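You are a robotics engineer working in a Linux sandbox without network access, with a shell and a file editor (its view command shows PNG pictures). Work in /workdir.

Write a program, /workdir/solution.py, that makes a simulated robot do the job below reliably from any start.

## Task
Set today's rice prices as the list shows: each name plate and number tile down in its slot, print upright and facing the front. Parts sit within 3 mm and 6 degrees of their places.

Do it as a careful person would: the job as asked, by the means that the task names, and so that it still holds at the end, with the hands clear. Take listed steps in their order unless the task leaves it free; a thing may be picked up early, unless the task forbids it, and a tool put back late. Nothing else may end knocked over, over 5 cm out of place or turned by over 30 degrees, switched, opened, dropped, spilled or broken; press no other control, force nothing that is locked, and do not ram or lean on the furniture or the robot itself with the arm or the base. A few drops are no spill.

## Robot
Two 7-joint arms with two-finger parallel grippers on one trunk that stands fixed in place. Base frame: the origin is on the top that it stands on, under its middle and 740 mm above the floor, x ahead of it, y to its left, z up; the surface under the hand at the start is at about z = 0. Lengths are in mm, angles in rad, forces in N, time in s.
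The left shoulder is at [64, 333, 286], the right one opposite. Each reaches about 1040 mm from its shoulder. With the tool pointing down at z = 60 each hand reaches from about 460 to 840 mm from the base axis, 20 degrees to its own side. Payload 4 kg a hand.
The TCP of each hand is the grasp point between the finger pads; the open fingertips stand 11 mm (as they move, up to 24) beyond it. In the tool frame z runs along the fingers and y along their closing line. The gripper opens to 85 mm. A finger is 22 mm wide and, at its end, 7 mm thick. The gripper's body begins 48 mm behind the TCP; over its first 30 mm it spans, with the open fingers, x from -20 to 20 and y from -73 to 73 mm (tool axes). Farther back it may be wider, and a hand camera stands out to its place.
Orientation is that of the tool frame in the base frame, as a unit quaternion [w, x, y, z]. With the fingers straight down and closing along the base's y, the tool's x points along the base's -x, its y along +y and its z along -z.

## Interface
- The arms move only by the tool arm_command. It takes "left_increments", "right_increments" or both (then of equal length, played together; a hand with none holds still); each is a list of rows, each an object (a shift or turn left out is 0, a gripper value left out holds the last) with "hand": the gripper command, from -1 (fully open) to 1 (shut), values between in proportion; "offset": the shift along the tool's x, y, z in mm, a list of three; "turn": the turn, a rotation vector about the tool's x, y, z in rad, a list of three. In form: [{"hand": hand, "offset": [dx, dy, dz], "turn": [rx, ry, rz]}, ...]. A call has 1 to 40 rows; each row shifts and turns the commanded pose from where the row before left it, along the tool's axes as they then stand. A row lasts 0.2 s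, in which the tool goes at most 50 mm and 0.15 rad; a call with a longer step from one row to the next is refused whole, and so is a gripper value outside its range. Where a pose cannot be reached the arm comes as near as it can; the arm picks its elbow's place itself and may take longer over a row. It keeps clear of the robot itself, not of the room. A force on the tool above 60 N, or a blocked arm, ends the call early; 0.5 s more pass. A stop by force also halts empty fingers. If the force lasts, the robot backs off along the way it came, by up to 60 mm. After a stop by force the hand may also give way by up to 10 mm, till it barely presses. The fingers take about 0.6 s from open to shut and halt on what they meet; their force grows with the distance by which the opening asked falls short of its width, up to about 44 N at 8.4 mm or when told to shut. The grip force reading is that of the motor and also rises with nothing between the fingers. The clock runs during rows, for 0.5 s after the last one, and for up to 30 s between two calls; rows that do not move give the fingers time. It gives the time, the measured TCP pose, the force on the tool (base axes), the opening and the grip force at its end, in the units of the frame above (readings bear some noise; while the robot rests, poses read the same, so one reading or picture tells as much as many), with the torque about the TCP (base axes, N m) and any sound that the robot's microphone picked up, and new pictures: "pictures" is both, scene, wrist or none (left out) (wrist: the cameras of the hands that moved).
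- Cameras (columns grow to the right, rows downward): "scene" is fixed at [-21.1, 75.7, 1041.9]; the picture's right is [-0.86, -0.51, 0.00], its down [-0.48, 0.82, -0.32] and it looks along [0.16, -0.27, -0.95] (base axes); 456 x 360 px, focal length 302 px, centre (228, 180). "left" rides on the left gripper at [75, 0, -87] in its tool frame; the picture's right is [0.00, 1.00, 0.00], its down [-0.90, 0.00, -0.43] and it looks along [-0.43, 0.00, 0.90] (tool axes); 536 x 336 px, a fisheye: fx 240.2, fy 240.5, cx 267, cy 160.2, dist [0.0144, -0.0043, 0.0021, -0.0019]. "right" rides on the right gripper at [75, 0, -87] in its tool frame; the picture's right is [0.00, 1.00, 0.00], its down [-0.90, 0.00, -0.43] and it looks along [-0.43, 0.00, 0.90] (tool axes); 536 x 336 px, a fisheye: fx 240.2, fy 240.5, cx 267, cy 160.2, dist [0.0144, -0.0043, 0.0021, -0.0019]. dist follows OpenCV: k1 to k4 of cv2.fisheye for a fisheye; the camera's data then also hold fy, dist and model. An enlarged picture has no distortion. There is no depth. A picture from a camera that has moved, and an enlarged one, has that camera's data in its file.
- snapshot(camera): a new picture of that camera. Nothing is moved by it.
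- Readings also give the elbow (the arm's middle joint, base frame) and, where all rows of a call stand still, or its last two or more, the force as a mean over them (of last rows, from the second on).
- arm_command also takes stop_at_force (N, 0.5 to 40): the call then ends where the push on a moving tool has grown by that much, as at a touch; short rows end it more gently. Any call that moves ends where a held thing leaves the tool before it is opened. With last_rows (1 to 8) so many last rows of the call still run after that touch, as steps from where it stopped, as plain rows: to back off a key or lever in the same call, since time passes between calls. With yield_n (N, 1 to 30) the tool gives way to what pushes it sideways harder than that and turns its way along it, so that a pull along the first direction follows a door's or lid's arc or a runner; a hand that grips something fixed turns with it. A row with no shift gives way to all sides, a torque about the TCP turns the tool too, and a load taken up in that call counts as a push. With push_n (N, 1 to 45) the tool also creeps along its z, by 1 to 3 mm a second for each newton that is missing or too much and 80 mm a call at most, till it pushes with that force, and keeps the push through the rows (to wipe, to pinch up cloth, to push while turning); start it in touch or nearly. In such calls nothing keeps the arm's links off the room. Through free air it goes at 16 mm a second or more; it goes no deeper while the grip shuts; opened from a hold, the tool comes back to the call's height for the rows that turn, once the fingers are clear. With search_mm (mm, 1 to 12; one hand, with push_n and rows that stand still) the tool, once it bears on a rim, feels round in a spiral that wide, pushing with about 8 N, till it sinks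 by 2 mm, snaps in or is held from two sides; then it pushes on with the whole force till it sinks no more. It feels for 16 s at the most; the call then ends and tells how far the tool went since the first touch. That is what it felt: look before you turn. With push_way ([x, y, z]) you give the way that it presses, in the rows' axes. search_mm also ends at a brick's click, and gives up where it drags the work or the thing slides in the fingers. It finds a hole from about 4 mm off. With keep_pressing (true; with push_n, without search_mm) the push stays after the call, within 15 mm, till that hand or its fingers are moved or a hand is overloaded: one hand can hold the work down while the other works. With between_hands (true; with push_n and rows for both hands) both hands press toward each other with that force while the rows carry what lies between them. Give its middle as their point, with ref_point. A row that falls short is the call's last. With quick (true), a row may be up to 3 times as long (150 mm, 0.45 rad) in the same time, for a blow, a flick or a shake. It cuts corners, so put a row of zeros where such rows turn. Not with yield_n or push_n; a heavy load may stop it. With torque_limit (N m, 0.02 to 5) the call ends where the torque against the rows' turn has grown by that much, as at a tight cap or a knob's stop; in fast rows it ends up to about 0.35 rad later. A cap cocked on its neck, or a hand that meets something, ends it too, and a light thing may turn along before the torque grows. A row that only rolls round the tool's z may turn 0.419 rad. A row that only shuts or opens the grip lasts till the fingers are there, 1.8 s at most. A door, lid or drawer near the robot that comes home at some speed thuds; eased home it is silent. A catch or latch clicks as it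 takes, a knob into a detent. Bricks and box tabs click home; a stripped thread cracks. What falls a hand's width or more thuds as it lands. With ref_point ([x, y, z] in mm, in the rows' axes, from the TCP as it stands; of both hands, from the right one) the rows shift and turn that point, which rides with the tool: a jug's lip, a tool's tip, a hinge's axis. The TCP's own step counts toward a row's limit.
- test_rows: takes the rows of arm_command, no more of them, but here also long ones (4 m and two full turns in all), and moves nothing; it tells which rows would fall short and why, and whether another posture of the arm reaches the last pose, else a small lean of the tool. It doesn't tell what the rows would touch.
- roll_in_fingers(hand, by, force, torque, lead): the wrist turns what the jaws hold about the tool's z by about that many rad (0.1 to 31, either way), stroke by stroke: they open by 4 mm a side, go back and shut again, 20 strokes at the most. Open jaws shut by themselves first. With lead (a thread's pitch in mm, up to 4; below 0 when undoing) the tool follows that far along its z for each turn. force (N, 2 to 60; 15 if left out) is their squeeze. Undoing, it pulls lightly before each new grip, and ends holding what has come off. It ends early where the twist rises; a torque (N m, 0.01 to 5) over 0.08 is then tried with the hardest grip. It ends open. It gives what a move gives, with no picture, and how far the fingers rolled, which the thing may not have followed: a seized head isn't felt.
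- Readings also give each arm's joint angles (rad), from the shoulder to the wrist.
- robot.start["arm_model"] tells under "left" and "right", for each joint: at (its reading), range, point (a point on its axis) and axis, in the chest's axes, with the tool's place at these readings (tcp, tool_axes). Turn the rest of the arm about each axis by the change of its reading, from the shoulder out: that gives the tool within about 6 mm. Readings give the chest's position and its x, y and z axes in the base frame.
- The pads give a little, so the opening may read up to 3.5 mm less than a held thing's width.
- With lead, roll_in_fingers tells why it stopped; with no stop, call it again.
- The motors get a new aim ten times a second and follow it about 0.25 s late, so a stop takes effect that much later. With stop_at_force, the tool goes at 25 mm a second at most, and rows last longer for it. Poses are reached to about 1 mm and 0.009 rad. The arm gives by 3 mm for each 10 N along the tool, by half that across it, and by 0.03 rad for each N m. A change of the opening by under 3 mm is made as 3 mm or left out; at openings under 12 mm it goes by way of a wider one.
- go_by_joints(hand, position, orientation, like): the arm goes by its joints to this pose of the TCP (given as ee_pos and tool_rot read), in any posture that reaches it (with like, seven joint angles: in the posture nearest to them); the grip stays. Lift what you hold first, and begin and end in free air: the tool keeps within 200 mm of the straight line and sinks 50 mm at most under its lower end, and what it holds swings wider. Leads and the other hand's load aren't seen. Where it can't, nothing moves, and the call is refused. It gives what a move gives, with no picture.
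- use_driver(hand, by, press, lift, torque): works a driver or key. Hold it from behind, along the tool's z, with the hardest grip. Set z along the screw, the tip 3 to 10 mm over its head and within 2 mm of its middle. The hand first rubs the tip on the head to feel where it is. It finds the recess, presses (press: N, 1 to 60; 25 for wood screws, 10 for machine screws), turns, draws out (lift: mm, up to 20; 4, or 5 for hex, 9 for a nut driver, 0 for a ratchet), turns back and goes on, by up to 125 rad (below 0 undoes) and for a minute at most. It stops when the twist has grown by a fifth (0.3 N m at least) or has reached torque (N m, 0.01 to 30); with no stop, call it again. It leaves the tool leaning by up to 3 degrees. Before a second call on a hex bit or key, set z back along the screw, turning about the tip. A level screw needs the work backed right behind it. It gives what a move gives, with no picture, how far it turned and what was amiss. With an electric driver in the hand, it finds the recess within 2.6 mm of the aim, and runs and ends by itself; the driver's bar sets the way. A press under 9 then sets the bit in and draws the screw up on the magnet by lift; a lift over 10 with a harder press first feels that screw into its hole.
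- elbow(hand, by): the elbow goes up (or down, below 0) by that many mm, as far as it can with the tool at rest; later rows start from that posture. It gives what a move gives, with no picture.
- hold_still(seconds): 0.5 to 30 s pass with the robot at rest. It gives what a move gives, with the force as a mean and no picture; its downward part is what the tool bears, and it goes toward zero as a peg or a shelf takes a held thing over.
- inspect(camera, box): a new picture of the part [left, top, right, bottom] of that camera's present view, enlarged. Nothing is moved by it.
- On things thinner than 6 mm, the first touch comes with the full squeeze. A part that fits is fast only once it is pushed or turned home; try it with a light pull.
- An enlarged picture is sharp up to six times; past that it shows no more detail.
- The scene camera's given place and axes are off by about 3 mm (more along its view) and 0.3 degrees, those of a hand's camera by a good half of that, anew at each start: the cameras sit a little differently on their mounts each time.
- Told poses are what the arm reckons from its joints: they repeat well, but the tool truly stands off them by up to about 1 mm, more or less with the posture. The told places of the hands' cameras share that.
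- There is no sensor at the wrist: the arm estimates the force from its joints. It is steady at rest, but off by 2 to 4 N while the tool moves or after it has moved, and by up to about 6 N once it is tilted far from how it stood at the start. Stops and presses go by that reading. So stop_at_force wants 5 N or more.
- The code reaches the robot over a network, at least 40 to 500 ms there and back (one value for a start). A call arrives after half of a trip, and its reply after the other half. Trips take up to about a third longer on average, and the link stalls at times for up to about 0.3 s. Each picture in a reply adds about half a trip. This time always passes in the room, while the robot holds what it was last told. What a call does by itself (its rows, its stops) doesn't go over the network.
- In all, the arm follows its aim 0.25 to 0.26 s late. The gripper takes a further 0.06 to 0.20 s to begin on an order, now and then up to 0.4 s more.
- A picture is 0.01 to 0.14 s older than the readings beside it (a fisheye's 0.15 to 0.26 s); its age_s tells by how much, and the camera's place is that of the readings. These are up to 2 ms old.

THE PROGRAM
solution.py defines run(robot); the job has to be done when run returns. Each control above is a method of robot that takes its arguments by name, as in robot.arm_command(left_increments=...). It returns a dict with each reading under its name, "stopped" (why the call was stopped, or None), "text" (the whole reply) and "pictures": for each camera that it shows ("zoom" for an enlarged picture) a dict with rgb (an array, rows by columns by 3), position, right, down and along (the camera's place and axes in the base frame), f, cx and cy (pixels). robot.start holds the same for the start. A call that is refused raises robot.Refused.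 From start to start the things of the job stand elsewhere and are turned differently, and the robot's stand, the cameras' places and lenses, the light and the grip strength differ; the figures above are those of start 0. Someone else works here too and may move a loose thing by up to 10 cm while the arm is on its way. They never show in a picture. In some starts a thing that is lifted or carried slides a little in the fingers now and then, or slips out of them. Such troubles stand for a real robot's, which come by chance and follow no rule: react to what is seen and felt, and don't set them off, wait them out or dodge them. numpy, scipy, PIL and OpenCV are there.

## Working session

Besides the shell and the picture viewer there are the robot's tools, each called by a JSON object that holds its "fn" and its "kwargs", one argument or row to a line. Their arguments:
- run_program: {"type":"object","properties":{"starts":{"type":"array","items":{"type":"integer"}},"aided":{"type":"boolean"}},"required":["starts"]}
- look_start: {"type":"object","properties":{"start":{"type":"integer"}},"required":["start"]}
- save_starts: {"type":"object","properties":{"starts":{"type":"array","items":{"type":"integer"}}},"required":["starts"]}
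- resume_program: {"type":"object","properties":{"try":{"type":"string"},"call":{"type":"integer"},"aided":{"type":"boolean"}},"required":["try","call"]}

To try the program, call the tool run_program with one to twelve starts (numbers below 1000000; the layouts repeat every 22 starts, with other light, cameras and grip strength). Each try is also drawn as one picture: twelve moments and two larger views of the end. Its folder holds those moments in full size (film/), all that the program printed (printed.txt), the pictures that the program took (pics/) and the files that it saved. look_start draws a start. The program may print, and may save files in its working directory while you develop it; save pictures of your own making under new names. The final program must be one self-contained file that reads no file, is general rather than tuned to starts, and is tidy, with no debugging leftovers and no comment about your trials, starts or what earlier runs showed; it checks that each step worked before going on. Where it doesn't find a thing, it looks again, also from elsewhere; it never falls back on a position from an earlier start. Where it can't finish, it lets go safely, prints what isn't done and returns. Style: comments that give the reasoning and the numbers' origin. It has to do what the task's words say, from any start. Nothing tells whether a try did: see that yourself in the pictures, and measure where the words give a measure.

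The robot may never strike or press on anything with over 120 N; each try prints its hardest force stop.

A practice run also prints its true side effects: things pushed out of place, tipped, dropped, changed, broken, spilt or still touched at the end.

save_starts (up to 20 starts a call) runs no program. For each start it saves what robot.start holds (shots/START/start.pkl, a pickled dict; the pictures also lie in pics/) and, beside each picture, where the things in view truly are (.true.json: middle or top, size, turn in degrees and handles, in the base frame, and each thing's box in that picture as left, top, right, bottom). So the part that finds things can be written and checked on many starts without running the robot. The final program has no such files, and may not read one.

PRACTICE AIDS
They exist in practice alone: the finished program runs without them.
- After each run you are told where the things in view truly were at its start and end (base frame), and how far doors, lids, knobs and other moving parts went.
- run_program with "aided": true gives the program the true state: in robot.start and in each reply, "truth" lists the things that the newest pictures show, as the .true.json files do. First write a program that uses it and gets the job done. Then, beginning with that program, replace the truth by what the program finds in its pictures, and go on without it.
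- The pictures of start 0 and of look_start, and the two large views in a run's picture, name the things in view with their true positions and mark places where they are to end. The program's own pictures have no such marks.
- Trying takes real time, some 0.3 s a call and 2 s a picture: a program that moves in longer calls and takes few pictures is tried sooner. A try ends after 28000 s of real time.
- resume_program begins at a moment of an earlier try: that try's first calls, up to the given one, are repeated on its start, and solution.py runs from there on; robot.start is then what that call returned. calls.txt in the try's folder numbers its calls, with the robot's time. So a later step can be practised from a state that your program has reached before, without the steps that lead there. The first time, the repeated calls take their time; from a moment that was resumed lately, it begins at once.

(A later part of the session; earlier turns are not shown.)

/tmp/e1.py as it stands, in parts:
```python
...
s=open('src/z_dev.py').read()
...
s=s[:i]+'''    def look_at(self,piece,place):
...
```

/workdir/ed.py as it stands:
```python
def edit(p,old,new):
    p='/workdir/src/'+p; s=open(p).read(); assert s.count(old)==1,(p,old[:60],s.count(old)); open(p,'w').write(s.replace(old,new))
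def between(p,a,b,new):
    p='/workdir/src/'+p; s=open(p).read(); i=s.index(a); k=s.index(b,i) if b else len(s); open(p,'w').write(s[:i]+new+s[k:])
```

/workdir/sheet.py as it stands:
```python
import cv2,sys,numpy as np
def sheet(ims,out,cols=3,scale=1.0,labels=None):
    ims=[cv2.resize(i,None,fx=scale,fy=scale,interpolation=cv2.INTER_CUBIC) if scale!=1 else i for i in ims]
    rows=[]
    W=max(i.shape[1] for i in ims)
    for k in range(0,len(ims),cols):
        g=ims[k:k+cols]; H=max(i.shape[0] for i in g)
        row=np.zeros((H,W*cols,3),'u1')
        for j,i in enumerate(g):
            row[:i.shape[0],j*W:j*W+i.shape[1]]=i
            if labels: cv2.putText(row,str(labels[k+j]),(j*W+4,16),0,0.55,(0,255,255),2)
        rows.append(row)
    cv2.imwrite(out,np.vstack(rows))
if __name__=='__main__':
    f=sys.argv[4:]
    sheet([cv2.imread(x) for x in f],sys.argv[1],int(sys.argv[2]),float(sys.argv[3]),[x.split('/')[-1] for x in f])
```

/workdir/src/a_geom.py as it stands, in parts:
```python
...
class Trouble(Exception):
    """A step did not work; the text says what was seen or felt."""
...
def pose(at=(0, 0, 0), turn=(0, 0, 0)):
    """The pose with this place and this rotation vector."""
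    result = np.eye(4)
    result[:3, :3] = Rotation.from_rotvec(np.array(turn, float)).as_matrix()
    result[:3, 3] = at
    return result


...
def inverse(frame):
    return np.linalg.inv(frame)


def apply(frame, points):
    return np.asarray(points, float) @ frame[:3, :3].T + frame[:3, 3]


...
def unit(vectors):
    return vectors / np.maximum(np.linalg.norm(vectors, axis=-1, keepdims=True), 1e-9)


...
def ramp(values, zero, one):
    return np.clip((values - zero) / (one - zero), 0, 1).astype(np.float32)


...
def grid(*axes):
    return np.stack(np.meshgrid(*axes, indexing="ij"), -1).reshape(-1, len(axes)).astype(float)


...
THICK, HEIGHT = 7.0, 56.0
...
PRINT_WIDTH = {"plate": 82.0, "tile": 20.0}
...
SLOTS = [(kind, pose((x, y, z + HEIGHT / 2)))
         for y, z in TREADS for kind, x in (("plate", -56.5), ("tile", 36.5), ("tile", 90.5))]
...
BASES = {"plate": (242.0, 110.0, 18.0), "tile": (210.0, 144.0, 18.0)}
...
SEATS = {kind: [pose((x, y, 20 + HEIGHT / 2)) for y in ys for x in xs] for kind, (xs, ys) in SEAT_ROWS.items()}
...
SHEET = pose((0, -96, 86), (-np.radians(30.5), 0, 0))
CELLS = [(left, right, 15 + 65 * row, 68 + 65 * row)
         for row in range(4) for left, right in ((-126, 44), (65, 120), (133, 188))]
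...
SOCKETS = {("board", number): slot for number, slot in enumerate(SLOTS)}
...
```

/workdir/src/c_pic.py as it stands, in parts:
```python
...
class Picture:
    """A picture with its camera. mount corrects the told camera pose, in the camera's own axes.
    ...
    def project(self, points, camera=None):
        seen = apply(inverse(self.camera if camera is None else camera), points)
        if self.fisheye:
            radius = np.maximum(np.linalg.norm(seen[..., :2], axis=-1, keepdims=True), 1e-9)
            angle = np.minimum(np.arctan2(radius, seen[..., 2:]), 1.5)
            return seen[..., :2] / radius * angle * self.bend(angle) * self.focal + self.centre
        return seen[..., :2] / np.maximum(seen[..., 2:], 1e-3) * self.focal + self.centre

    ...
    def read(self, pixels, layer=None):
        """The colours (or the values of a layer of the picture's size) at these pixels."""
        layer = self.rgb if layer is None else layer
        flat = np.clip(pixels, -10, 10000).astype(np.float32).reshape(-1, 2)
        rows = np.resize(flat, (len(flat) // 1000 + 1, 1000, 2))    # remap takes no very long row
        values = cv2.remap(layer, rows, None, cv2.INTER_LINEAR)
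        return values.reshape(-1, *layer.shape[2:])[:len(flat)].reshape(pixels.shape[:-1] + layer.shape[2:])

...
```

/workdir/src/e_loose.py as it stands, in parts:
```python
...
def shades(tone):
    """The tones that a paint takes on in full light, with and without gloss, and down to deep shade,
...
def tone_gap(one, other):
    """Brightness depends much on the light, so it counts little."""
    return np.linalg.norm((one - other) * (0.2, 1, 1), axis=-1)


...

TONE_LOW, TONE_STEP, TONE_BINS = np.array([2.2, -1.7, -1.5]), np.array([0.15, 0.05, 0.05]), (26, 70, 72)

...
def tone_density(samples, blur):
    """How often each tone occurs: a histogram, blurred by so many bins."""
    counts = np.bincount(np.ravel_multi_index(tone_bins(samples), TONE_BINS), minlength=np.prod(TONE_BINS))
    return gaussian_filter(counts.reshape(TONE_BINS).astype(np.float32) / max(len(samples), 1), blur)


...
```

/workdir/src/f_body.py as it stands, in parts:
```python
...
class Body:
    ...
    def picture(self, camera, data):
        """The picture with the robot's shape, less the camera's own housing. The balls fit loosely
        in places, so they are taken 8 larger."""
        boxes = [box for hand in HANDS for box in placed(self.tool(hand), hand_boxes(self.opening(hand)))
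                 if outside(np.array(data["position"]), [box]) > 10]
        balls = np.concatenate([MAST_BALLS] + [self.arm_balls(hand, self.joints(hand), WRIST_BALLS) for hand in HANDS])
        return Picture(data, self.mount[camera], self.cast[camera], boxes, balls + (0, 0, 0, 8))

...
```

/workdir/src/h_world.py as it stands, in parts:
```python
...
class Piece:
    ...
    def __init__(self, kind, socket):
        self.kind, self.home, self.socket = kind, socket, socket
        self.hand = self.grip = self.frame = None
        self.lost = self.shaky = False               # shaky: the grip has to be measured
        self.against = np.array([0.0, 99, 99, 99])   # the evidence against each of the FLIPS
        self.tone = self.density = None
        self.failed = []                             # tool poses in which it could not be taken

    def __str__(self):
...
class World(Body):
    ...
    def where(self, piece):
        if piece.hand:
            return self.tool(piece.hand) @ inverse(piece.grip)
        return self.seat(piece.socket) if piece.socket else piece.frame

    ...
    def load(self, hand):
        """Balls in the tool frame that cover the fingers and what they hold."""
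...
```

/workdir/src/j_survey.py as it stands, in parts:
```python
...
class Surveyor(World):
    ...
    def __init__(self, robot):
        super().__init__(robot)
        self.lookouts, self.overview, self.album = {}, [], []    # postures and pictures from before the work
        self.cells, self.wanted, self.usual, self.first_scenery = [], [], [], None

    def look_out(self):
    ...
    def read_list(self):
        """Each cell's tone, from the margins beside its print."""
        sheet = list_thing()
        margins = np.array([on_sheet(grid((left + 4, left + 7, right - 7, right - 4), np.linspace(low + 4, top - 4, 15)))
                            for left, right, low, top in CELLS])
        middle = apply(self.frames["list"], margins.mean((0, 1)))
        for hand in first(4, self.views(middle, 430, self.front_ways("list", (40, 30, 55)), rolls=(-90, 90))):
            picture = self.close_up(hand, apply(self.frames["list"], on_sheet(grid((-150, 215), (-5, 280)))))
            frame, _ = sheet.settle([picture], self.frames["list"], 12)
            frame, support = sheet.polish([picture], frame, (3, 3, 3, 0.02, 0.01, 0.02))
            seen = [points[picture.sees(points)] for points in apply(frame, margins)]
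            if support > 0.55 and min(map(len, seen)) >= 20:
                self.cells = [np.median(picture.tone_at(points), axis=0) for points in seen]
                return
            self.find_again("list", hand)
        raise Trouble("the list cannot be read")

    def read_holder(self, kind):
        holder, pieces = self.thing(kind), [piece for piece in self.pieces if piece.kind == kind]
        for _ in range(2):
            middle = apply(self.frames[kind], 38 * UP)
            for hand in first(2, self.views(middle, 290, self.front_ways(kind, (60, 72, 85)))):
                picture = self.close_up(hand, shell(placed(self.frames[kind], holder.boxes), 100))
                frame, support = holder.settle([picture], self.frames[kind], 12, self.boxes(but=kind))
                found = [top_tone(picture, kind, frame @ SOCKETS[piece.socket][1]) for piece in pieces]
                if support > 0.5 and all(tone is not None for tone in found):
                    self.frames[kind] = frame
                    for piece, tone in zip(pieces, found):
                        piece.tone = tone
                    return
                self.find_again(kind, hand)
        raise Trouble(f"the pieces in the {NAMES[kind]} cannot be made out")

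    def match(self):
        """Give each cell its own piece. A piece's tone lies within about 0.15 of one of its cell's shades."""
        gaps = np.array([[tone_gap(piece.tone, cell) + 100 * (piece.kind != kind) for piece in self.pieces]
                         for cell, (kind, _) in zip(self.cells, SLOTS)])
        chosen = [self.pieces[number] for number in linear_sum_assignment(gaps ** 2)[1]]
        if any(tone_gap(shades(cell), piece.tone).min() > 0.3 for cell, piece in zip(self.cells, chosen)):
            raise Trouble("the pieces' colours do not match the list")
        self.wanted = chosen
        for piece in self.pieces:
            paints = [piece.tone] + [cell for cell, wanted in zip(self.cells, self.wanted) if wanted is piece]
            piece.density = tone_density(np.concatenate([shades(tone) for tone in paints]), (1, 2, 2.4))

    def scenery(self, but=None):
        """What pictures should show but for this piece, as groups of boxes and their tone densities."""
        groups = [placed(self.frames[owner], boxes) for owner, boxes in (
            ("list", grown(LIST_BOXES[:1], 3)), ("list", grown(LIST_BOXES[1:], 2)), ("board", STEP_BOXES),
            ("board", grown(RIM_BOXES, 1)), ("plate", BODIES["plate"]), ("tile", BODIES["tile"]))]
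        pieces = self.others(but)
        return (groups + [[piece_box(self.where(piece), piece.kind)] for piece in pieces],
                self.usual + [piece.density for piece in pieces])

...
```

```bash
cd /workdir && cat > t74.py <<'E'
from dev import *
S=pickle.load(open('surveys.pkl','rb'))
def P(d):
    p=Picture.__new__(Picture); p.__dict__.update(d); return p
def face_on(picture, middle, kind, margin, scale=1.0):
    xs, zs = [np.arange(-half - margin, half + margin, 0.5) * scale for half in (PRINT_WIDTH[kind] / 2 + 2, 17)]
    return picture.read(picture.project(apply(middle, grid(xs, [0], zs)))).mean(-1).reshape(len(xs), -1)
names={'plate':['WHITE','STICKY','RED','BROWN'],'tile':list('476283546')}
alln=names['plate']+names['tile']
cn=['STICKY','7','2','BROWN','6','4','WHITE','5','4','RED','6','8']
ok=np.array([[n==c for n in alln] for c in cn])
kinds=['plate']*4+['tile']*9
same=np.array([[k==s[0] for k in kinds] for s in SLOTS])
out=[]
for run,ps,fr,tn,cells,ch in S:
    if run=='022_start38': continue
    ps=[P(d) for d in ps]
    C=[[face_on(ps[0],fr['list']@SHEET@pose(((l+r)/2,0,(b+t)/2)),s[0],0,sc) for sc in np.arange(1.2,1.5,0.015)] for (l,r,b,t),s in zip(CELLS,SLOTS)]
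    def like(p,kind,F):
        im=face_on(p,F@pose((0,-3.5,6)),kind,5)
        return [max(cv2.matchTemplate(im,t,cv2.TM_CCOEFF_NORMED).max() for t in c) if s[0]==kind else 0 for c,s in zip(C,SLOTS)], -unit(apply(inverse(F),p.eye))[1]
    R=[like(p,kind,fr[kind]@s) for kind,p in zip(BASES,ps[1:]) for s in SEATS[kind]]
    M=np.array([r[0] for r in R]).T; f=np.array([r[1] for r in R])
    d,B,so=ch[0]; p=P(d)
    R=[like(p,k,B@SOCKETS[s][1]) if s and s[0]=='board' else ([0]*12,0) for k,s in zip(kinds,so)]
    M2=np.array([r[0] for r in R]).T; f2=np.array([r[1] for r in R])
    G=np.array([[tone_gap(t,c) for t in tn] for c in cells]); G2=np.array([[tone_gap(t,shades(c)).min() for t in tn] for c in cells])
    out.append((run,M,f,M2,f2,G,G2))
pickle.dump((out,ok,same,alln,cn),open('like.pkl','wb'))
E
time OMP_NUM_THREADS=1 python t74.py
cat > t75.py <<'E'
from dev import *
out,ok,same,alln,cn=pickle.load(open('like.pkl','rb'))
for a,b in ((1,2),(3,4)):
    rows=[]
    for o in out:
        M,f=o[a],o[b]
        for k in range(13):
            if ok[:,k].any(): rows.append((k<4,f[k],M[ok[:,k],k].min(),M[~ok[:,k]&same[:,k],k].max()))
    rows=np.array(rows)
    for pl in (1,0):
      for lo,hi in ((-1,.1),(.1,.2),(.2,.3),(.3,.45),(.45,1)):
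        r=rows[(rows[:,0]==pl)&(rows[:,1]>lo)&(rows[:,1]<=hi)]
        if len(r): print(a,'plate' if pl else 'tile',lo,hi,len(r),'right',np.percentile(r[:,2],(0,10,50)),'wrong',np.percentile(r[:,3],(50,100)),'margin',np.percentile(r[:,2]-r[:,3],(0,10,50)))
def margin(C):
    C=C+100*~same; r,c=linear_sum_assignment(C+100*~ok); base=C[r,c].sum(); best=(9,)
    for i,k in zip(*np.nonzero(~ok&same)):
        D=C.copy(); D[i,k]-=50; r,c=linear_sum_assignment(D); best=min(best,(round(C[r,c].sum()-base,3),cn[i],alln[k]))
    return best
for name,fn in dict(sq=lambda o:o[5]**2,sh=lambda o:o[6]**2,pr=lambda o:-o[1]*ramp(o[2],.1,.3),both=lambda o:o[5]**2-.3*o[1]*ramp(o[2],.1,.3),both2=lambda o:o[5]**2-.3*(o[1]-o[1].max(0))*ramp(o[2],.1,.3)).items():
    print(name,sorted((float(margin(fn(o))[0]),*margin(fn(o))[1:],o[0]) for o in out)[:7])
    print(name,'tiles',sorted((float((m:=margin(fn(o)+5*(~ok&(np.arange(13)<4))))[0]),*m[1:],o[0]) for o in out)[:5])
E
OMP_NUM_THREADS=1 python t75.py
```

```text
1 plate 0.2 0.3 14 right [0.95 0.95 0.96] wrong [0.43 0.45] margin [0.5  0.5  0.52]
1 plate 0.3 0.45 86 right [0.92 0.95 0.97] wrong [0.43 0.47] margin [0.5  0.52 0.54]
1 plate 0.45 1 72 right [0.88 0.94 0.96] wrong [0.33 0.43] margin [0.47 0.57 0.63]
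1 tile -1 0.1 25 right [0.16 0.23 0.35] wrong [0.31 0.8 ] margin [-0.14 -0.08 -0.  ]
1 tile 0.1 0.2 30 right [0.93 0.95 0.96] wrong [0.77 0.94] margin [0.01 0.02 0.19]
1 tile 0.2 0.3 15 right [0.93 0.94 0.97] wrong [0.83 0.94] margin [0.03 0.04 0.11]
1 tile 0.3 0.45 106 right [0.94 0.96 0.98] wrong [0.75 0.95] margin [0.03 0.05 0.23]
1 tile 0.45 1 168 right [0.92 0.95 0.97] wrong [0.81 0.94] margin [0.03 0.05 0.15]
3 plate -1 0.1 6 right [0. 0. 0.] wrong [0. 0.] margin [0. 0. 0.]
3 plate 0.1 0.2 15 right [0.02 0.76 0.87] wrong [0.42 0.47] margin [-0.32  0.33  0.44]
3 plate 0.2 0.3 12 right [0.77 0.87 0.93] wrong [0.43 0.47] margin [0.34 0.44 0.48]
3 plate 0.3 0.45 37 right [0.64 0.92 0.96] wrong [0.42 0.46] margin [0.39 0.5  0.54]
3 plate 0.45 1 102 right [0.7  0.91 0.96] wrong [0.38 0.48] margin [0.25 0.52 0.57]
3 tile -1 0.1 8 right [0. 0. 0.] wrong [0. 0.] margin [0. 0. 0.]
3 tile 0.1 0.2 28 right [0.69 0.79 0.9 ] wrong [0.35 0.66] margin [0.27 0.29 0.51]
3 tile 0.2 0.3 27 right [0.21 0.94 0.96] wrong [0.58 0.85] margin [-0.    0.13  0.39]
3 tile 0.3 0.45 71 right [0.87 0.96 0.97] wrong [0.57 0.95] margin [0.   0.02 0.41]
3 tile 0.45 1 210 right [0.64 0.96 0.97] wrong [0.88 0.95] margin [0.03 0.05 0.09]
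sq [(-0.042, 'STICKY', 'WHITE', '032_start45'), (0.0, 'STICKY', 'WHITE', '032_start46'), (0.017, 'STICKY', 'WHITE', '032_start40'), (0.071, 'STICKY', 'WHITE', '016_start19'), (0.072, 'STICKY', 'WHITE', '016_start26'), (0.073, 'STICKY', 'WHITE', '020_start33'), (0.083, 'STICKY', 'WHITE', '016_start28')]
sq tiles [(0.125, '6', '3', '016_start26'), (0.146, '6', '3', '016_start29'), (0.158, '6', '3', '015_start15'), (0.17, '6', '3', '032_start49'), (0.178, '6', '3', '032_start46')]
sh [(-0.035, 'STICKY', 'WHITE', '032_start45'), (-0.004, 'STICKY', 'WHITE', '014_start2'), (0.0, 'STICKY', 'WHITE', '032_start46'), (0.001, 'STICKY', 'WHITE', '022_start35'), (0.001, 'STICKY', 'WHITE', '032_start47'), (0.007, 'STICKY', 'WHITE', '032_start40'), (0.009, 'STICKY', 'WHITE', '016_start24')]
sh tiles [(0.097, '6', '3', '016_start26'), (0.12, '2', '3', '016_start17'), (0.121, '7', '3', '022_start36'), (0.126, '7', '3', '015_start16'), (0.129, '7', '3', '032_start45')]
pr [(0.0, '2', '3', '016_start30'), (0.0, '2', '3', '020_start22'), (0.0, '2', '3', '022_start22'), (0.0, '2', '3', '028_start44'), (0.0, '2', '3', '032_start52'), (0.058, '4', '6', '016_start29'), (0.06, '6', '8', '032_start48')]
pr tiles [(0.0, '2', '3', '016_start30'), (0.0, '2', '3', '020_start22'), (0.0, '2', '3', '022_start22'), (0.0, '2', '3', '028_start44'), (0.0, '2', '3', '032_start52')]
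both [(0.169, '6', '3', '016_start29'), (0.179, '6', '3', '016_start26'), (0.19, '6', '3', '015_start15'), (0.218, '6', '3', '016_start30'), (0.22, '6', '3', '022_start22'), (0.222, '6', '3', '020_start22'), (0.225, '6', '3', '032_start52')]
both tiles [(0.169, '6', '3', '016_start29'), (0.179, '6', '3', '016_start26'), (0.19, '6', '3', '015_start15'), (0.218, '6', '3', '016_start30'), (0.22, '6', '3', '022_start22')]
both2 [(0.218, '6', '3', '016_start30'), (0.22, '6', '3', '022_start22'), (0.222, '6', '3', '020_start22'), (0.225, '6', '3', '032_start52'), (0.232, '6', '3', '028_start44'), (0.267, 'STICKY', 'WHITE', '020_start33'), (0.272, 'STICKY', 'WHITE', '032_start45')]
both2 tiles [(0.218, '6', '3', '016_start30'), (0.22, '6', '3', '022_start22'), (0.222, '6', '3', '020_start22'), (0.225, '6', '3', '032_start52'), (0.232, '6', '3', '028_start44')]
real	1m28.018s
user	1m22.487s
sys	0m0.401s
```

```bash
cd /workdir && cp -r src keep/src_ctx9 && cat > e1.py <<'E'
from ed import *
edit('src/e_loose.py','''TONE_LOW, TONE_STEP''','''def lettering(picture, middle, kind, margin=0, scale=1):
    """The print about the pose middle as if seen squarely, in grey. On a piece it is up to 31 high."""
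    xs, zs = [scale * np.arange(-half - margin, half + margin, 0.5) for half in (PRINT_WIDTH[kind] / 2 + 2, 17)]
    return picture.read(picture.project(apply(middle, grid(xs, [0], zs)))).mean(-1).reshape(len(xs), -1)


TONE_LOW, TONE_STEP''')
edit('src/h_world.py','''        self.tone = self.density = None
''','''        self.tone = self.density = None
        self.likeness = np.zeros(len(CELLS))         # of its print to that in each of the list's cells
''')
edit('src/j_survey.py','''        self.cells, self.wanted, self.usual, self.first_scenery = [], [], [], None
''','''        self.cells, self.samples, self.wanted = [], [], []       # for each cell its tone, its print and its piece
        self.usual, self.first_scenery = [], None
''')
edit('src/j_survey.py','''        """Each cell's tone, from the margins beside its print."""
''','''        """Each cell's tone, from its margins, and its print at the sizes that it may have on a piece:
        from 1.2 times smaller, or for a long name up to 1.5."""
''')
edit('src/j_survey.py','''for points in seen]
                return
''','''for points in seen]
                middles = [frame @ SHEET @ pose((np.mean(cell[:2]), 0, np.mean(cell[2:]))) for cell in CELLS]
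                self.samples = [[lettering(picture, middle, kind, scale=scale) for scale in np.arange(1.2, 1.5, 0.015)]
                                for middle, (kind, _) in zip(middles, SLOTS)]
                return
''')
edit('src/j_survey.py','''                        piece.tone = tone
''','''                        piece.tone = tone
                        self.compare(picture, piece)
''')
between('src/j_survey.py','    def match(self):','    def scenery(self','''    def compare(self, picture, piece):
        """Correlate the piece's print, 6 above its middle, with each cell's. The same print gives 0.9 or
        more unless it is seen edge on, so the best of all views counts. Another name gives under 0.5."""
        front = lettering(picture, self.where(piece) @ pose((0, -THICK / 2, 6)), piece.kind, margin=5)
        for number, (kind, _) in enumerate(SLOTS):
            for sample in self.samples[number] if kind == piece.kind else ():
                likeness = cv2.matchTemplate(front, sample, cv2.TM_CCOEFF_NORMED).max()
                piece.likeness[number] = max(piece.likeness[number], likeness)

    def match(self):
        """Give each cell its own piece, by print and colour together: 5, 6 and 8 are alike in shape, and
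        cream looks white in strong light. Of two equal pieces, the one that is set already stays."""
        costs = [[tone_gap(piece.tone, self.cells[number]) ** 2 - 0.2 * ramp(piece.likeness[number], 0.5, 0.9)
                  - 0.03 * (piece.socket == ("board", number)) + 100 * (piece.kind != kind) for piece in self.pieces]
                 for number, (kind, _) in enumerate(SLOTS)]
        chosen = [self.pieces[number] for number in linear_sum_assignment(costs)[1]]
        # A piece's tone lies within about 0.15 of one of its cell's shades.
        if any(tone_gap(shades(cell), piece.tone).min() > 0.3 for cell, piece in zip(self.cells, chosen)):
            raise Trouble("the pieces' colours do not match the list")
        self.wanted = chosen
        for piece in self.pieces:
            paints = [piece.tone] + [cell for cell, wanted in zip(self.cells, self.wanted) if wanted is piece]
            piece.density = tone_density(np.concatenate([shades(tone) for tone in paints]), (1, 2, 2.4))

''')
E
PYTHONPATH=/workdir python e1.py
for s in 47 51; do grep -n -A22 "\] check" runs/032_start$s/out.txt | cut -c1-220 | head -40; done
```

```text
135:[696s c314 p54] check
136-[718s c324 p56]   fit 0.89 [ 0.7 -0.2  1.1] [0.1 0.5 0.4] | true sticky rice plate [-1.6  1.  -1.2] tilt 0/1
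137-[718s c324 p56]   fit 0.78 [-0.1  0.  -0.1] [-0.   0.1 -0.1] | true number seven tile [-1.8  0.6  0. ] tilt 0/0
138-[718s c324 p56]   fit 0.70 [-0.1 -0.3  1.1] [ 0.1  0.3 -0.6] | true number two tile [-0.7  1.  -1.2] tilt 0/0
139-[718s c324 p56]   fit 0.51 [-0.3 -0.1  1.5] [0.2 0.5 0.2] | true brown rice plate [-2.   1.  -1.7] tilt 0/1
140-[718s c324 p56]   fit 0.32 [-0.5 -0.2 -0. ] [-0.  -0.8 -0.2] | true number six tile [-1.8  0.9 -0.1] tilt 0/1
141-[718s c324 p56]   fit 0.17 [-0.2  1.9  6.4] [-4.7 -1.5 -0.2] | true number six tile [-2.2 -0.7 -6.5] tilt 0/5
142-[718s c324 p56]   fit 0.30 [-0.  -3.7 11.5] [ 4.8 -2.6 -0.3] | true number six tile [ -2.8   3.4 -11.8] tilt 0/5
143-[718s c324 p56]   fit 0.57 [-0.  -0.2  0.1] [ 0.2 -0.1 -0. ] | true number four tile [-2.2  0.  -0.2] tilt 0/0
144-[718s c324 p56]   fit 0.59 [ 0.9 -0.4  1.8] [0.4 0.5 0.4] | true white rice plate [-2.6  1.4 -2. ] tilt 0/1
145-[718s c324 p56]   fit 0.64 [-0.7 -0.4  1.4] [ 0.3 -0.3 -0.3] | true number five tile [-1.   1.1 -1.6] tilt 0/0
146-[718s c324 p56]   fit 0.51 [-0.3 -0.   0.6] [-0.   0.  -0.2] | true number four tile [-1.4  0.9 -0.8] tilt 0/0
147-[718s c324 p56]   fit 0.58 [-0.2  0.1 -0.1] [0.  0.1 0.1] | true red rice plate [-0.9  0.8 -0. ] tilt 0/0
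148-[718s c324 p56]   fit 0.72 [ 0.1 -0.   0.7] [ 0.1 -0.5 -0.2] | true number six tile [-1.2  0.7 -0.8] tilt 0/1
149-[718s c324 p56]   fit 0.63 [ 0.1 -0.2  0.9] [ 0.  -0.5 -0.4] | true number eight tile [-1.2  1.  -1. ] tilt 0/0
150-[734s c330 p58]   fit 0.56 [ 4.1  0.3 -2.9] [ 1.3 -1.6  0.7] | true number six tile [-5.6  0.5  2.7] tilt 0/2
151-[734s c330 p58]   fit 0.05 [-6.2  3.3 12.7] [-3.9 -1.4 -0.3] | true number six tile [  4.4  -1.7 -13.4] tilt 0/4
152-[734s c330 p58]   fit 0.28 [-0.1 -1.9 11.3] [5.2 5.5 0.3] | true number six tile [ -0.2   1.5 -12. ] tilt 0/8
153-tile from seat 9: it is not seen to stand right
154-[734s c330 p58] SEARCH from [ 233.4  -261.51   74.37]
155-[761s c341 p61]   best_pose near [ 233.4  -261.51   74.37] n 3: 0.39 at [ 234.04 -259.67   73.65] up [-0.01  0.01  1.  ] | true number six tile [ 0.3 -0.   0.4] tilt 0/1
156-[761s c341 p61]   look_at 0.39
157-[821s c363 p67]   best_pose near [ 196.   -169.56   25.  ] n 3: 0.31 at [ 233.69 -260.61   74.07] up [ 0.01 -0.02  1.  ] | true number six tile [-0.6  0.3 -0.1] tilt 0/1
--
162:[877s c379 p72] check
163-[886s c385 p74]   fit 0.87 [ 0.6 -0.   1. ] [-0.1  0.9  0.6] | true sticky rice plate [-1.3  0.1 -1.3] tilt 0/1
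164-[886s c385 p74]   fit 0.77 [-0.2 -0.1  0.7] [ 0.1 -0.1 -0. ] | true number seven tile [-1.4  0.4 -1. ] tilt 0/0
165-[886s c385 p74]   fit 0.75 [ 0.3 -0.2  1.5] [ 0.3 -0.4 -0.7] | true number two tile [-0.9  0.8 -1.8] tilt 0/1
166-[886s c385 p74]   fit 0.50 [-0.2  0.1  1.3] [0.2 0.6 0.3] | true brown rice plate [-2.   0.1 -1.6] tilt 0/1
167-[886s c385 p74]   fit 0.35 [ 0.  -0.1 -0.1] [-0.1 -3.5 -0.2] | true number six tile [-2.3  0.5 -0. ] tilt 0/4
168-[886s c385 p74]   fit 0.62 [-0.3 -0.4  0.9] [ 0.4 -0.4 -0.2] | true number four tile [-2.   0.1 -1.2] tilt 0/1
169-[886s c385 p74]   fit 0.61 [ 0.8 -0.3  1.7] [0.5 0.7 0.5] | true white rice plate [-2.7  0.4 -2. ] tilt 0/1
170-[886s c385 p74]   fit 0.68 [-0.7 -0.7  2. ] [ 0.5 -0.4 -0.3] | true number five tile [-1.1  1.  -2.3] tilt 0/1
171-[886s c385 p74]   fit 0.54 [-0.3 -0.   0.8] [-0.   0.1 -0.3] | true number four tile [-1.5  0.8 -1.1] tilt 0/0
172-[886s c385 p74]   fit 0.62 [-0.1  0.1 -0.1] [0.3 0.2 0.1] | true red rice plate [-1.4  0.  -0.2] tilt 0/0
173-[886s c385 p74]   fit 0.76 [0.1 0.1 0.6] [ 0.2 -0.5 -0.3] | true number six tile [-1.6  0.3 -0.9] tilt 0/1
174-[886s c385 p74]   fit 0.66 [-0.  -0.2  1. ] [ 0.2 -0.5 -0.3] | true number eight tile [-1.5  1.  -1.3] tilt 0/0
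175-END undone [] cpu 106 clock 899.0
139:[695s c304 p49] check
140-[713s c311 p50]   fit 0.92 [ 0.  -0.1  1. ] [0.2 1.2 0.1] | true sticky rice plate [-0.  -1.1 -0.9] tilt 0/1
141-[713s c311 p50]   fit 0.73 [-0.6 -0.3  0.8] [ 0.1  0.3 -0.1] | true number seven tile [ 1.2 -0.5 -0.7] tilt 0/0
142-[713s c311 p50]   fit 0.82 [-0.4 -0.1  1.5] [-0.   0.1 -0.4] | true number two tile [ 1.5  0.3 -1.4] tilt 0/0
143-[713s c311 p50]   fit 0.57 [ 0.6 -0.4  0.5] [0.2 0.9 0.9] | true brown rice plate [ 0.5 -0.6 -0.4] tilt 0/1
144-[713s c311 p50]   fit 0.29 [ 0.8 -0.   0.9] [-0.1 -1.5 -0.2] | true number six tile [ 0.9 -1.5 -0.9] tilt 0/2
145-[713s c311 p50]   fit 0.26 [ 1.   1.3 -4.5] [-4.6 -0.8 -0.1] | true number six tile [ 0.8 -3.2  4.3] tilt 0/5
146-[713s c311 p50]   fit 0.27 [ 0.5 -2.5  8.6] [ 4.5 -2.2 -0.3] | true number six tile [ 0.9  0.3 -8.6] tilt 0/5
147-[713s c311 p50]   fit 0.57 [-0.3 -0.1  0.1] [-0.  -0.1 -0.2] | true number four tile [ 1.4 -0.4 -0. ] tilt 0/0
148-[713s c311 p50]   fit 0.64 [ 0.  -0.5  0.7] [0.5 0.6 0.6] | true white rice plate [ 0.4 -0.1 -0.6] tilt 0/1
149-[713s c311 p50]   fit 0.64 [-0.  -0.4  0.2] [ 0.2  0.2 -0.2] | true number five tile [ 1.1  0.2 -0.1] tilt 0/0
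150-[713s c311 p50]   fit 0.59 [ 0.4 -0.2 -0.5] [ 0.1 -0.1 -0.4] | true number four tile [ 1.  -0.1  0.6] tilt 0/0
151-[713s c311 p50]   fit 0.64 [ 0.5  0.1 -0.1] [0.3 0.6 0.6] | true red rice plate [ 0.1 -0.5  0.2] tilt 0/1
152-[713s c311 p50]   fit 0.30 [-0.2 -0.  13.3] [ 0.2 -0.3 -0.2] | true number six tile [  0.4   0.2 -13.2] tilt 0/0
153-[713s c311 p50]   fit 0.30 [0.1 2.3 9.5] [-4.6  0.5 -0.2] | true number six tile [ 0.3 -1.4 -9.6] tilt 0/5
154-[713s c311 p50]   fit 0.56 [-0.3 -1.2 -3.4] [ 4.4 -0.5 -0.1] | true number six tile [0.5 1.7 3.4] tilt 0/4
155-[713s c311 p50]   fit 0.68 [ 0.2 -0.3  0.1] [ 0.5  0.1 -0.4] | true number eight tile [ 1.4  0.3 -0. ] tilt 0/0
156-[724s c314 p51]   fit 0.28 [ 1.4 -0.   3. ] [ 0.2 -0.9 -0.5] | true number six tile [ 0.1 -1.3 -2.9] tilt 0/1
157-[724s c314 p51]   fit 0.02 [-6.5  2.5  6.3] [-4.3  1.3 -0. ] | true number six tile [ 8.2 -3.3 -6.4] tilt 0/5
158-[724s c314 p51]   fit 0.25 [  6.6  -1.1 -14. ] [4.4 7.2 0.3] | true number six tile [-6.8  0.8 13.3] tilt 0/8
159-[731s c317 p52]   fit 0.28 [ 0.8 -0.1 -6.9] [-0.  -0.4 -0.2] | true number six tile [ 1.1 -1.3  6.9] tilt 0/0
160-[731s c317 p52]   fit 0.17 [2.2 2.5 9.9] [-4.6  1.7 -0.1] | true number six tile [ -0.1  -3.  -10.1] tilt 0/5
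161-[731s c317 p52]   fit 0.27 [-0.1 -1.6 -3.6] [ 4.5 -2.7 -0.3] | true number six tile [2.1 0.5 3.5] tilt 0/5
--
170:[772s c334 p56] check
171-[785s c337 p57]   fit 0.87 [ 0.1 -0.4  1.1] [0.5 1.  0.2] | true sticky rice plate [-0.7  0.6 -1.1] tilt 0/1
172-[785s c337 p57]   fit 0.72 [-0.7 -0.4  0.5] [ 0.2  0.2 -0.1] | true number seven tile [ 0.7  1.  -0.5] tilt 0/0
173-[785s c337 p57]   fit 0.85 [-0.3 -0.4  1.2] [ 0.2 -0.  -0.5] | true number two tile [ 0.8  1.8 -1.2] tilt 0/0
174-[785s c337 p57]   fit 0.54 [ 0.7 -0.5  0.7] [0.4 0.7 1.1] | true brown rice plate [-0.   0.9 -0.6] tilt 0/1
175-[785s c337 p57]   fit 0.43 [ 0.9 -0.1 -1.1] [ 0.1 -0.6 -0.1] | true number six tile [ 0.3 -0.1  1.1] tilt 0/1
176-[785s c337 p57]   fit 0.60 [-0.2 -0.2  0.3] [ 0.1 -0.1 -0.3] | true number four tile [ 0.8  0.8 -0.3] tilt 0/0
177-[785s c337 p57]   fit 0.57 [-0.1 -0.6  0.6] [0.6 0.5 0.6] | true white rice plate [-0.   1.3 -0.6] tilt 0/1
178-[785s c337 p57]   fit 0.66 [-0.  -0.3  0.1] [ 0.3  0.1 -0.1] | true number five tile [ 0.6  1.5 -0.1] tilt 0/0
179-[785s c337 p57]   fit 0.63 [ 0.6 -0.3 -0.3] [ 0.1 -0.1 -0.5] | true number four tile [0.2 1.2 0.3] tilt 0/0
180-[785s c337 p57]   fit 0.59 [ 0.6 -0.3  0.2] [0.6 0.3 0.3] | true red rice plate [-0.4  1.3 -0.2] tilt 0/1
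181-[785s c337 p57]   fit 0.51 [-0.1  0.1 -0.3] [ 0.3 -0.  -0. ] | true number six tile [-0.   1.5  0.3] tilt 0/0
182-[785s c337 p57]   fit 0.48 [ 0.4 -0.3 -0.2] [ 0.3 -0.9 -0.5] | true number eight tile [0.8 1.5 0.2] tilt 0/1
183-END undone [] cpu 61 clock 797.2Traceback (most recent call last):
  File "/workdir/e1.py", line 2, in <module>
    edit('src/e_loose.py','''TONE_LOW, TONE_STEP''','''def lettering(picture, middle, kind, margin=0, scale=1):
    ~~~~^^^^^^^^^^^^^^^^^^^^^^^^^^^^^^^^^^^^^^^^^^^^^^^^^^^^^^^^^^^^^^^^^^^^^^^^^^^^^^^^^^^^^^^^^^^^^^^^^^^^^^^
        """The print about the pose middle as if seen squarely, in grey. On a piece it is up to 31 high."""
        ^^^^^^^^^^^^^^^^^^^^^^^^^^^^^^^^^^^^^^^^^^^^^^^^^^^^^^^^^^^^^^^^^^^^^^^^^^^^^^^^^^^^^^^^^^^^^^^^^^^
    ...<3 lines>...
    
    
    TONE_LOW, TONE_STEP''')
    ^^^^^^^^^^^^^^^^^^^^^^^
  File "/workdir/ed.py", line 2, in edit
    p='/workdir/src/'+p; s=open(p).read(); assert s.count(old)==1,(p,old[:60],s.count(old)); open(p,'w').write(s.replace(old,new))
                           ~~~~^^^
FileNotFoundError: [Errno 2] No such file or directory: '/workdir/src/src/e_loose.py'
```

```bash
cd /workdir && for s in 49 51 55; do grep -B12 -A12 "did not go into" runs/032_start$s/out.txt | cut -c1-200 | head -26; echo; done
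```

```text
[493s c233 p38]   top 0.02 | true number four tile [-1.  -0.8  0. ] tilt 0/0
[493s c233 p38] --- take plate from seat 3 right cost 0.6 grip at [ 0.  0. 20.] way [ 0.  0. -1.] closing [0. 1. 0.]
[501s c237 p39] measure ('plate', 2) moved [-0.5  0.4 -0.1] [0. 0. 0.] support 0.68
[501s c237 p39]   top 0.07 | true red rice plate [ 0.4 -0.1  0.1] tilt 0/0
[504s c238 p39]   feel short 0.3 [ 0.2 -0.1  0.1] [ 0.1 -0.1 -0.3] f [0.2, -0.8, -0.3] None
[508s c240 p39]   feel short 0.8 [ 0.5 -0.5 -0.2] [-0.2 -0.1  0.2] f [-0.9, -0.7, 0.4] None
[511s c242 p39] put ('board', 9) right
[515s c245 p40] measure ('board', 9) moved [-0.4 -0.1 -0. ] [ 0.  0. -0.] support 0.73
[519s c247 p40]   feel short 9.8 [-0.4  0.2 -9.8] [-0.1  0.1 -0.1] f [-2.3, -0.9, 0.9] stopped in row 8 (right hand): the force on the tool changed by as much as was asked; the commanded pose now lies
[520s c248 p40]   feel short 9.8 [-0.3  0.2 -9.8] [-0.2  0.  -0.1] f [-2.2, -0.5, 0.6] stopped in row 3 (right hand): the force on the tool changed by as much as was asked; the commanded pose now lies
   reply arm_command stopped in row 3 (right hand): it sank and bears again, or is held from two sides; the commanded pose is now the measured one ['the right tool went since the first touch: [-0.2, -
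[526s c249 p40]   insert False at [-0.06 -1.95  6.95]
[528s c250 p40] TROUBLE plate from seat 3: it did not go into the socket
plate from seat 3: it did not go into the socket
[528s c250 p40] SHOW
[534s c253 p40]    CALL go_by_joints: it found no way there; nothing moved
[536s c255 p40]    CALL go_by_joints: it found no way there; nothing moved
[553s c261 p41]   gauged True ['left'] [-0.3  0.  -6.4] [0. 0. 0.] against [ 0. 99. 99. 99.] | true red rice plate [-0.5 -0.1 -0.4] tilt 37/37
[553s c261 p41] put ('board', 9) right
[562s c264 p41]    CALL go_by_joints: it found no way there; nothing moved
[562s c265 p41]    CALL go_by_joints: it found no way there; nothing moved
[575s c271 p42] measure ('board', 9) moved [-0.1 -0.2  0.1] [ 0.  0. -0.] support 0.73
[580s c273 p42]   feel short 3.3 [-0.3  0.4 -3.3] [0.1 0.1 0. ] f [0.5, 0.3, 2.3] stopped in row 8 (right hand): the force on the tool changed by as much as was asked; the commanded pose now lies on t
[580s c273 p42]   insert True at [ 0.4  -0.34  0.26]
[583s c276 p43]   top 0.04 | true red rice plate [-0.3 -0.1 -0. ] tilt 0/0
[583s c276 p43] --- take tile from seat 3 right cost 1.1 grip at [ 0.  0. 20.] way [ 0.  0. -1.] closing [0. 1. 0.]

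[342s c161 p29]   top 0.02 | true number four tile [ 0.6  0.7 -0. ] tilt 0/0
[342s c161 p29] --- take plate from seat 1 right cost 1.4 grip at [ 0.  0. 20.] way [ 0.  0. -1.] closing [-0. -1.  0.]
[364s c168 p30] measure ('plate', 0) moved [ 0.1  0.2 -0.1] [ 0.   0.  -0.1] support 0.59
[364s c168 p30]   top 0.0 | true white rice plate [ 0.7 -0.2 -0. ] tilt 0/0
[368s c169 p30]   feel short 0.8 [-0.7  0.3  0.1] [-0.   0.2  0.1] f [-1.3, -0.7, -0.6] None
[372s c171 p30]   feel short 0.7 [0.5 0.2 0.4] [-0.   0.2  0.1] f [1.1, -2.5, 0.7] None
[376s c173 p30] put ('board', 6) right
[380s c176 p31] measure ('board', 6) moved [-0.3  0.4 -0.1] [0. 0. 0.] support 0.77
[388s c180 p31]   feel short 18.9 [  0.1   0.  -18.9] [ 0.2 -0.3 -0.1] f [-0.2, 0.3, 0.1] stopped in row 6 (right hand): the force on the tool changed by as much as was asked; the commanded pose now l
[389s c181 p31]   feel short 18.8 [  0.   -0.2 -18.8] [-0.1 -0.1  0.1] f [0.5, 2.9, 0.6] stopped in row 3 (right hand): the force on the tool changed by as much as was asked; the commanded pose now li
   reply arm_command None ['the right tool went since the first touch: [0.2, -0.2, -0.7]']
[407s c182 p31]   insert False at [ 0.48 -0.23 14.71]
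[410s c184 p31] TROUBLE plate from seat 1: it did not go into the socket
plate from seat 1: it did not go into the socket
[410s c184 p31] SHOW
[416s c187 p31]    CALL go_by_joints: it found no way there; nothing moved
[416s c188 p31]    CALL go_by_joints: it found no way there; nothing moved
[437s c195 p32]   gauged True ['left'] [  0.8   0.  -13.8] [-0.  -0.3  0. ] against [ 0. 99. 99. 99.] | true white rice plate [-0.9  1.  -1.2] tilt 37/37
[437s c195 p32] put ('board', 6) right
[447s c198 p32]    CALL go_by_joints: it found no way there; nothing moved
[450s c200 p32]    CALL go_by_joints: it found no way there; nothing moved
[461s c205 p33] measure ('board', 6) moved [0.2 0.2 0. ] [0. 0. 0.] support 0.72
[466s c207 p33]   feel short 4.2 [ 1.  -0.1 -4. ] [0.1 0.1 0.1] f [-0.2, -1.3, 1.8] stopped in row 8 (right hand): the force on the tool changed by as much as was asked; the commanded pose now lies on
[466s c207 p33]   insert True at [ 0.22 -1.    1.02]
[470s c210 p34]   top 0.05 | true white rice plate [-0.1  0.3  0.1] tilt 0/0
[470s c210 p34] --- take tile from seat 7 right cost 0.7 grip at [ 0.  0. 20.] way [ 0.  0. -1.] closing [0. 1. 0.]

[436s c215 p42]   top 0.02 | true number four tile [-0.4 -1.2 -0.1] tilt 0/0
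[436s c215 p42] --- take plate from seat 1 right cost 0.8 grip at [ 0.  0. 20.] way [ 0.  0. -1.] closing [-0. -1.  0.]
[443s c218 p43] measure ('plate', 0) moved [ 0.  -0.4 -0.3] [ 0.   0.  -0.1] support 0.53
[443s c218 p43]   top 0.01 | true white rice plate [-0.1 -0.2 -0. ] tilt 0/0
[446s c219 p43]   feel short 0.4 [0.2 0.3 0.1] [ 0.1  0.1 -0.3] f [-2.2, 2.0, 2.3] None
[449s c221 p43]   feel short 1.1 [-0.3  0.5  1. ] [-0.   0.2  0.2] f [-2.7, 1.6, 1.3] None
[452s c223 p43] put ('board', 6) right
[456s c226 p44] measure ('board', 6) moved [-0.1  0.1 -0.1] [ 0.  0. -0.] support 0.70
[459s c228 p44]   feel short 30.3 [  0.5  -0.4 -30.3] [-0.3 -0.3 -0.1] f [-1.3, 0.8, -0.8] stopped in row 3 (right hand): the force on the tool changed by as much as was asked; the commanded pose now 
[460s c229 p44]   feel short 29.6 [  0.8  -0.2 -29.6] [-0.1 -0.3 -0.1] f [-2.5, 1.3, 1.2] stopped in row 3 (right hand): the force on the tool changed by as much as was asked; the commanded pose now l
   reply arm_command None ['the right tool went since the first touch: [1.7, 0.5, -0.9]']
[478s c230 p44]   insert False at [ 2.22  0.06 25.82]
[480s c232 p44] TROUBLE plate from seat 1: it did not go into the socket
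plate from seat 1: it did not go into the socket
[480s c232 p44] SHOW
[498s c239 p45]   gauged True ['left'] [ -1.3  -0.  -23. ] [-0.   0.7  0. ] against [ 0. 99. 99. 99.] | true white rice plate [-0.  -0.3 -2.2] tilt 67/66
[498s c239 p45] put ('board', 6) right
[520s c247 p46] measure ('board', 6) moved [ 0.1 -0.1  0. ] [ 0.  0. -0.] support 0.73
[527s c251 p46]   feel short 5.7 [ 0.3  0.4 -5.7] [-0.1  0.1 -0.1] f [-4.5, 1.8, 2.7] stopped in row 8 (right hand): the force on the tool changed by as much as was asked; the commanded pose now lies 
[527s c251 p46]   insert True at [-0.34 -0.3   2.68]
[530s c254 p47]   top 0.03 | true white rice plate [-0.1 -1.1 -0. ] tilt 0/0
[530s c254 p47] --- take tile from seat 7 right cost 1.0 grip at [ 1. -0. 20.] way [-0.17  0.   -0.98] closing [-0. -1.  0.]
[536s c257 p48] measure ('tile', 6) moved [-0.3 -0.5 -0.1] [ 0.   0.  -0.1] support 0.70
[536s c257 p48]   top 0.01 | true number five tile [-0.5 -0.7  0.1] tilt 0/0
[539s c258 p48]   feel short 0.9 [ 0.  -0.7  0.6] [-0.   0.  -0.1] f [-1.8, 2.4, 0.1] None
[543s c260 p48]   feel short 0.6 [-0.1  0.6 -0.2] [-0.  -0.1 -0. ] f [-1.3, 1.3, 1.2] None
```

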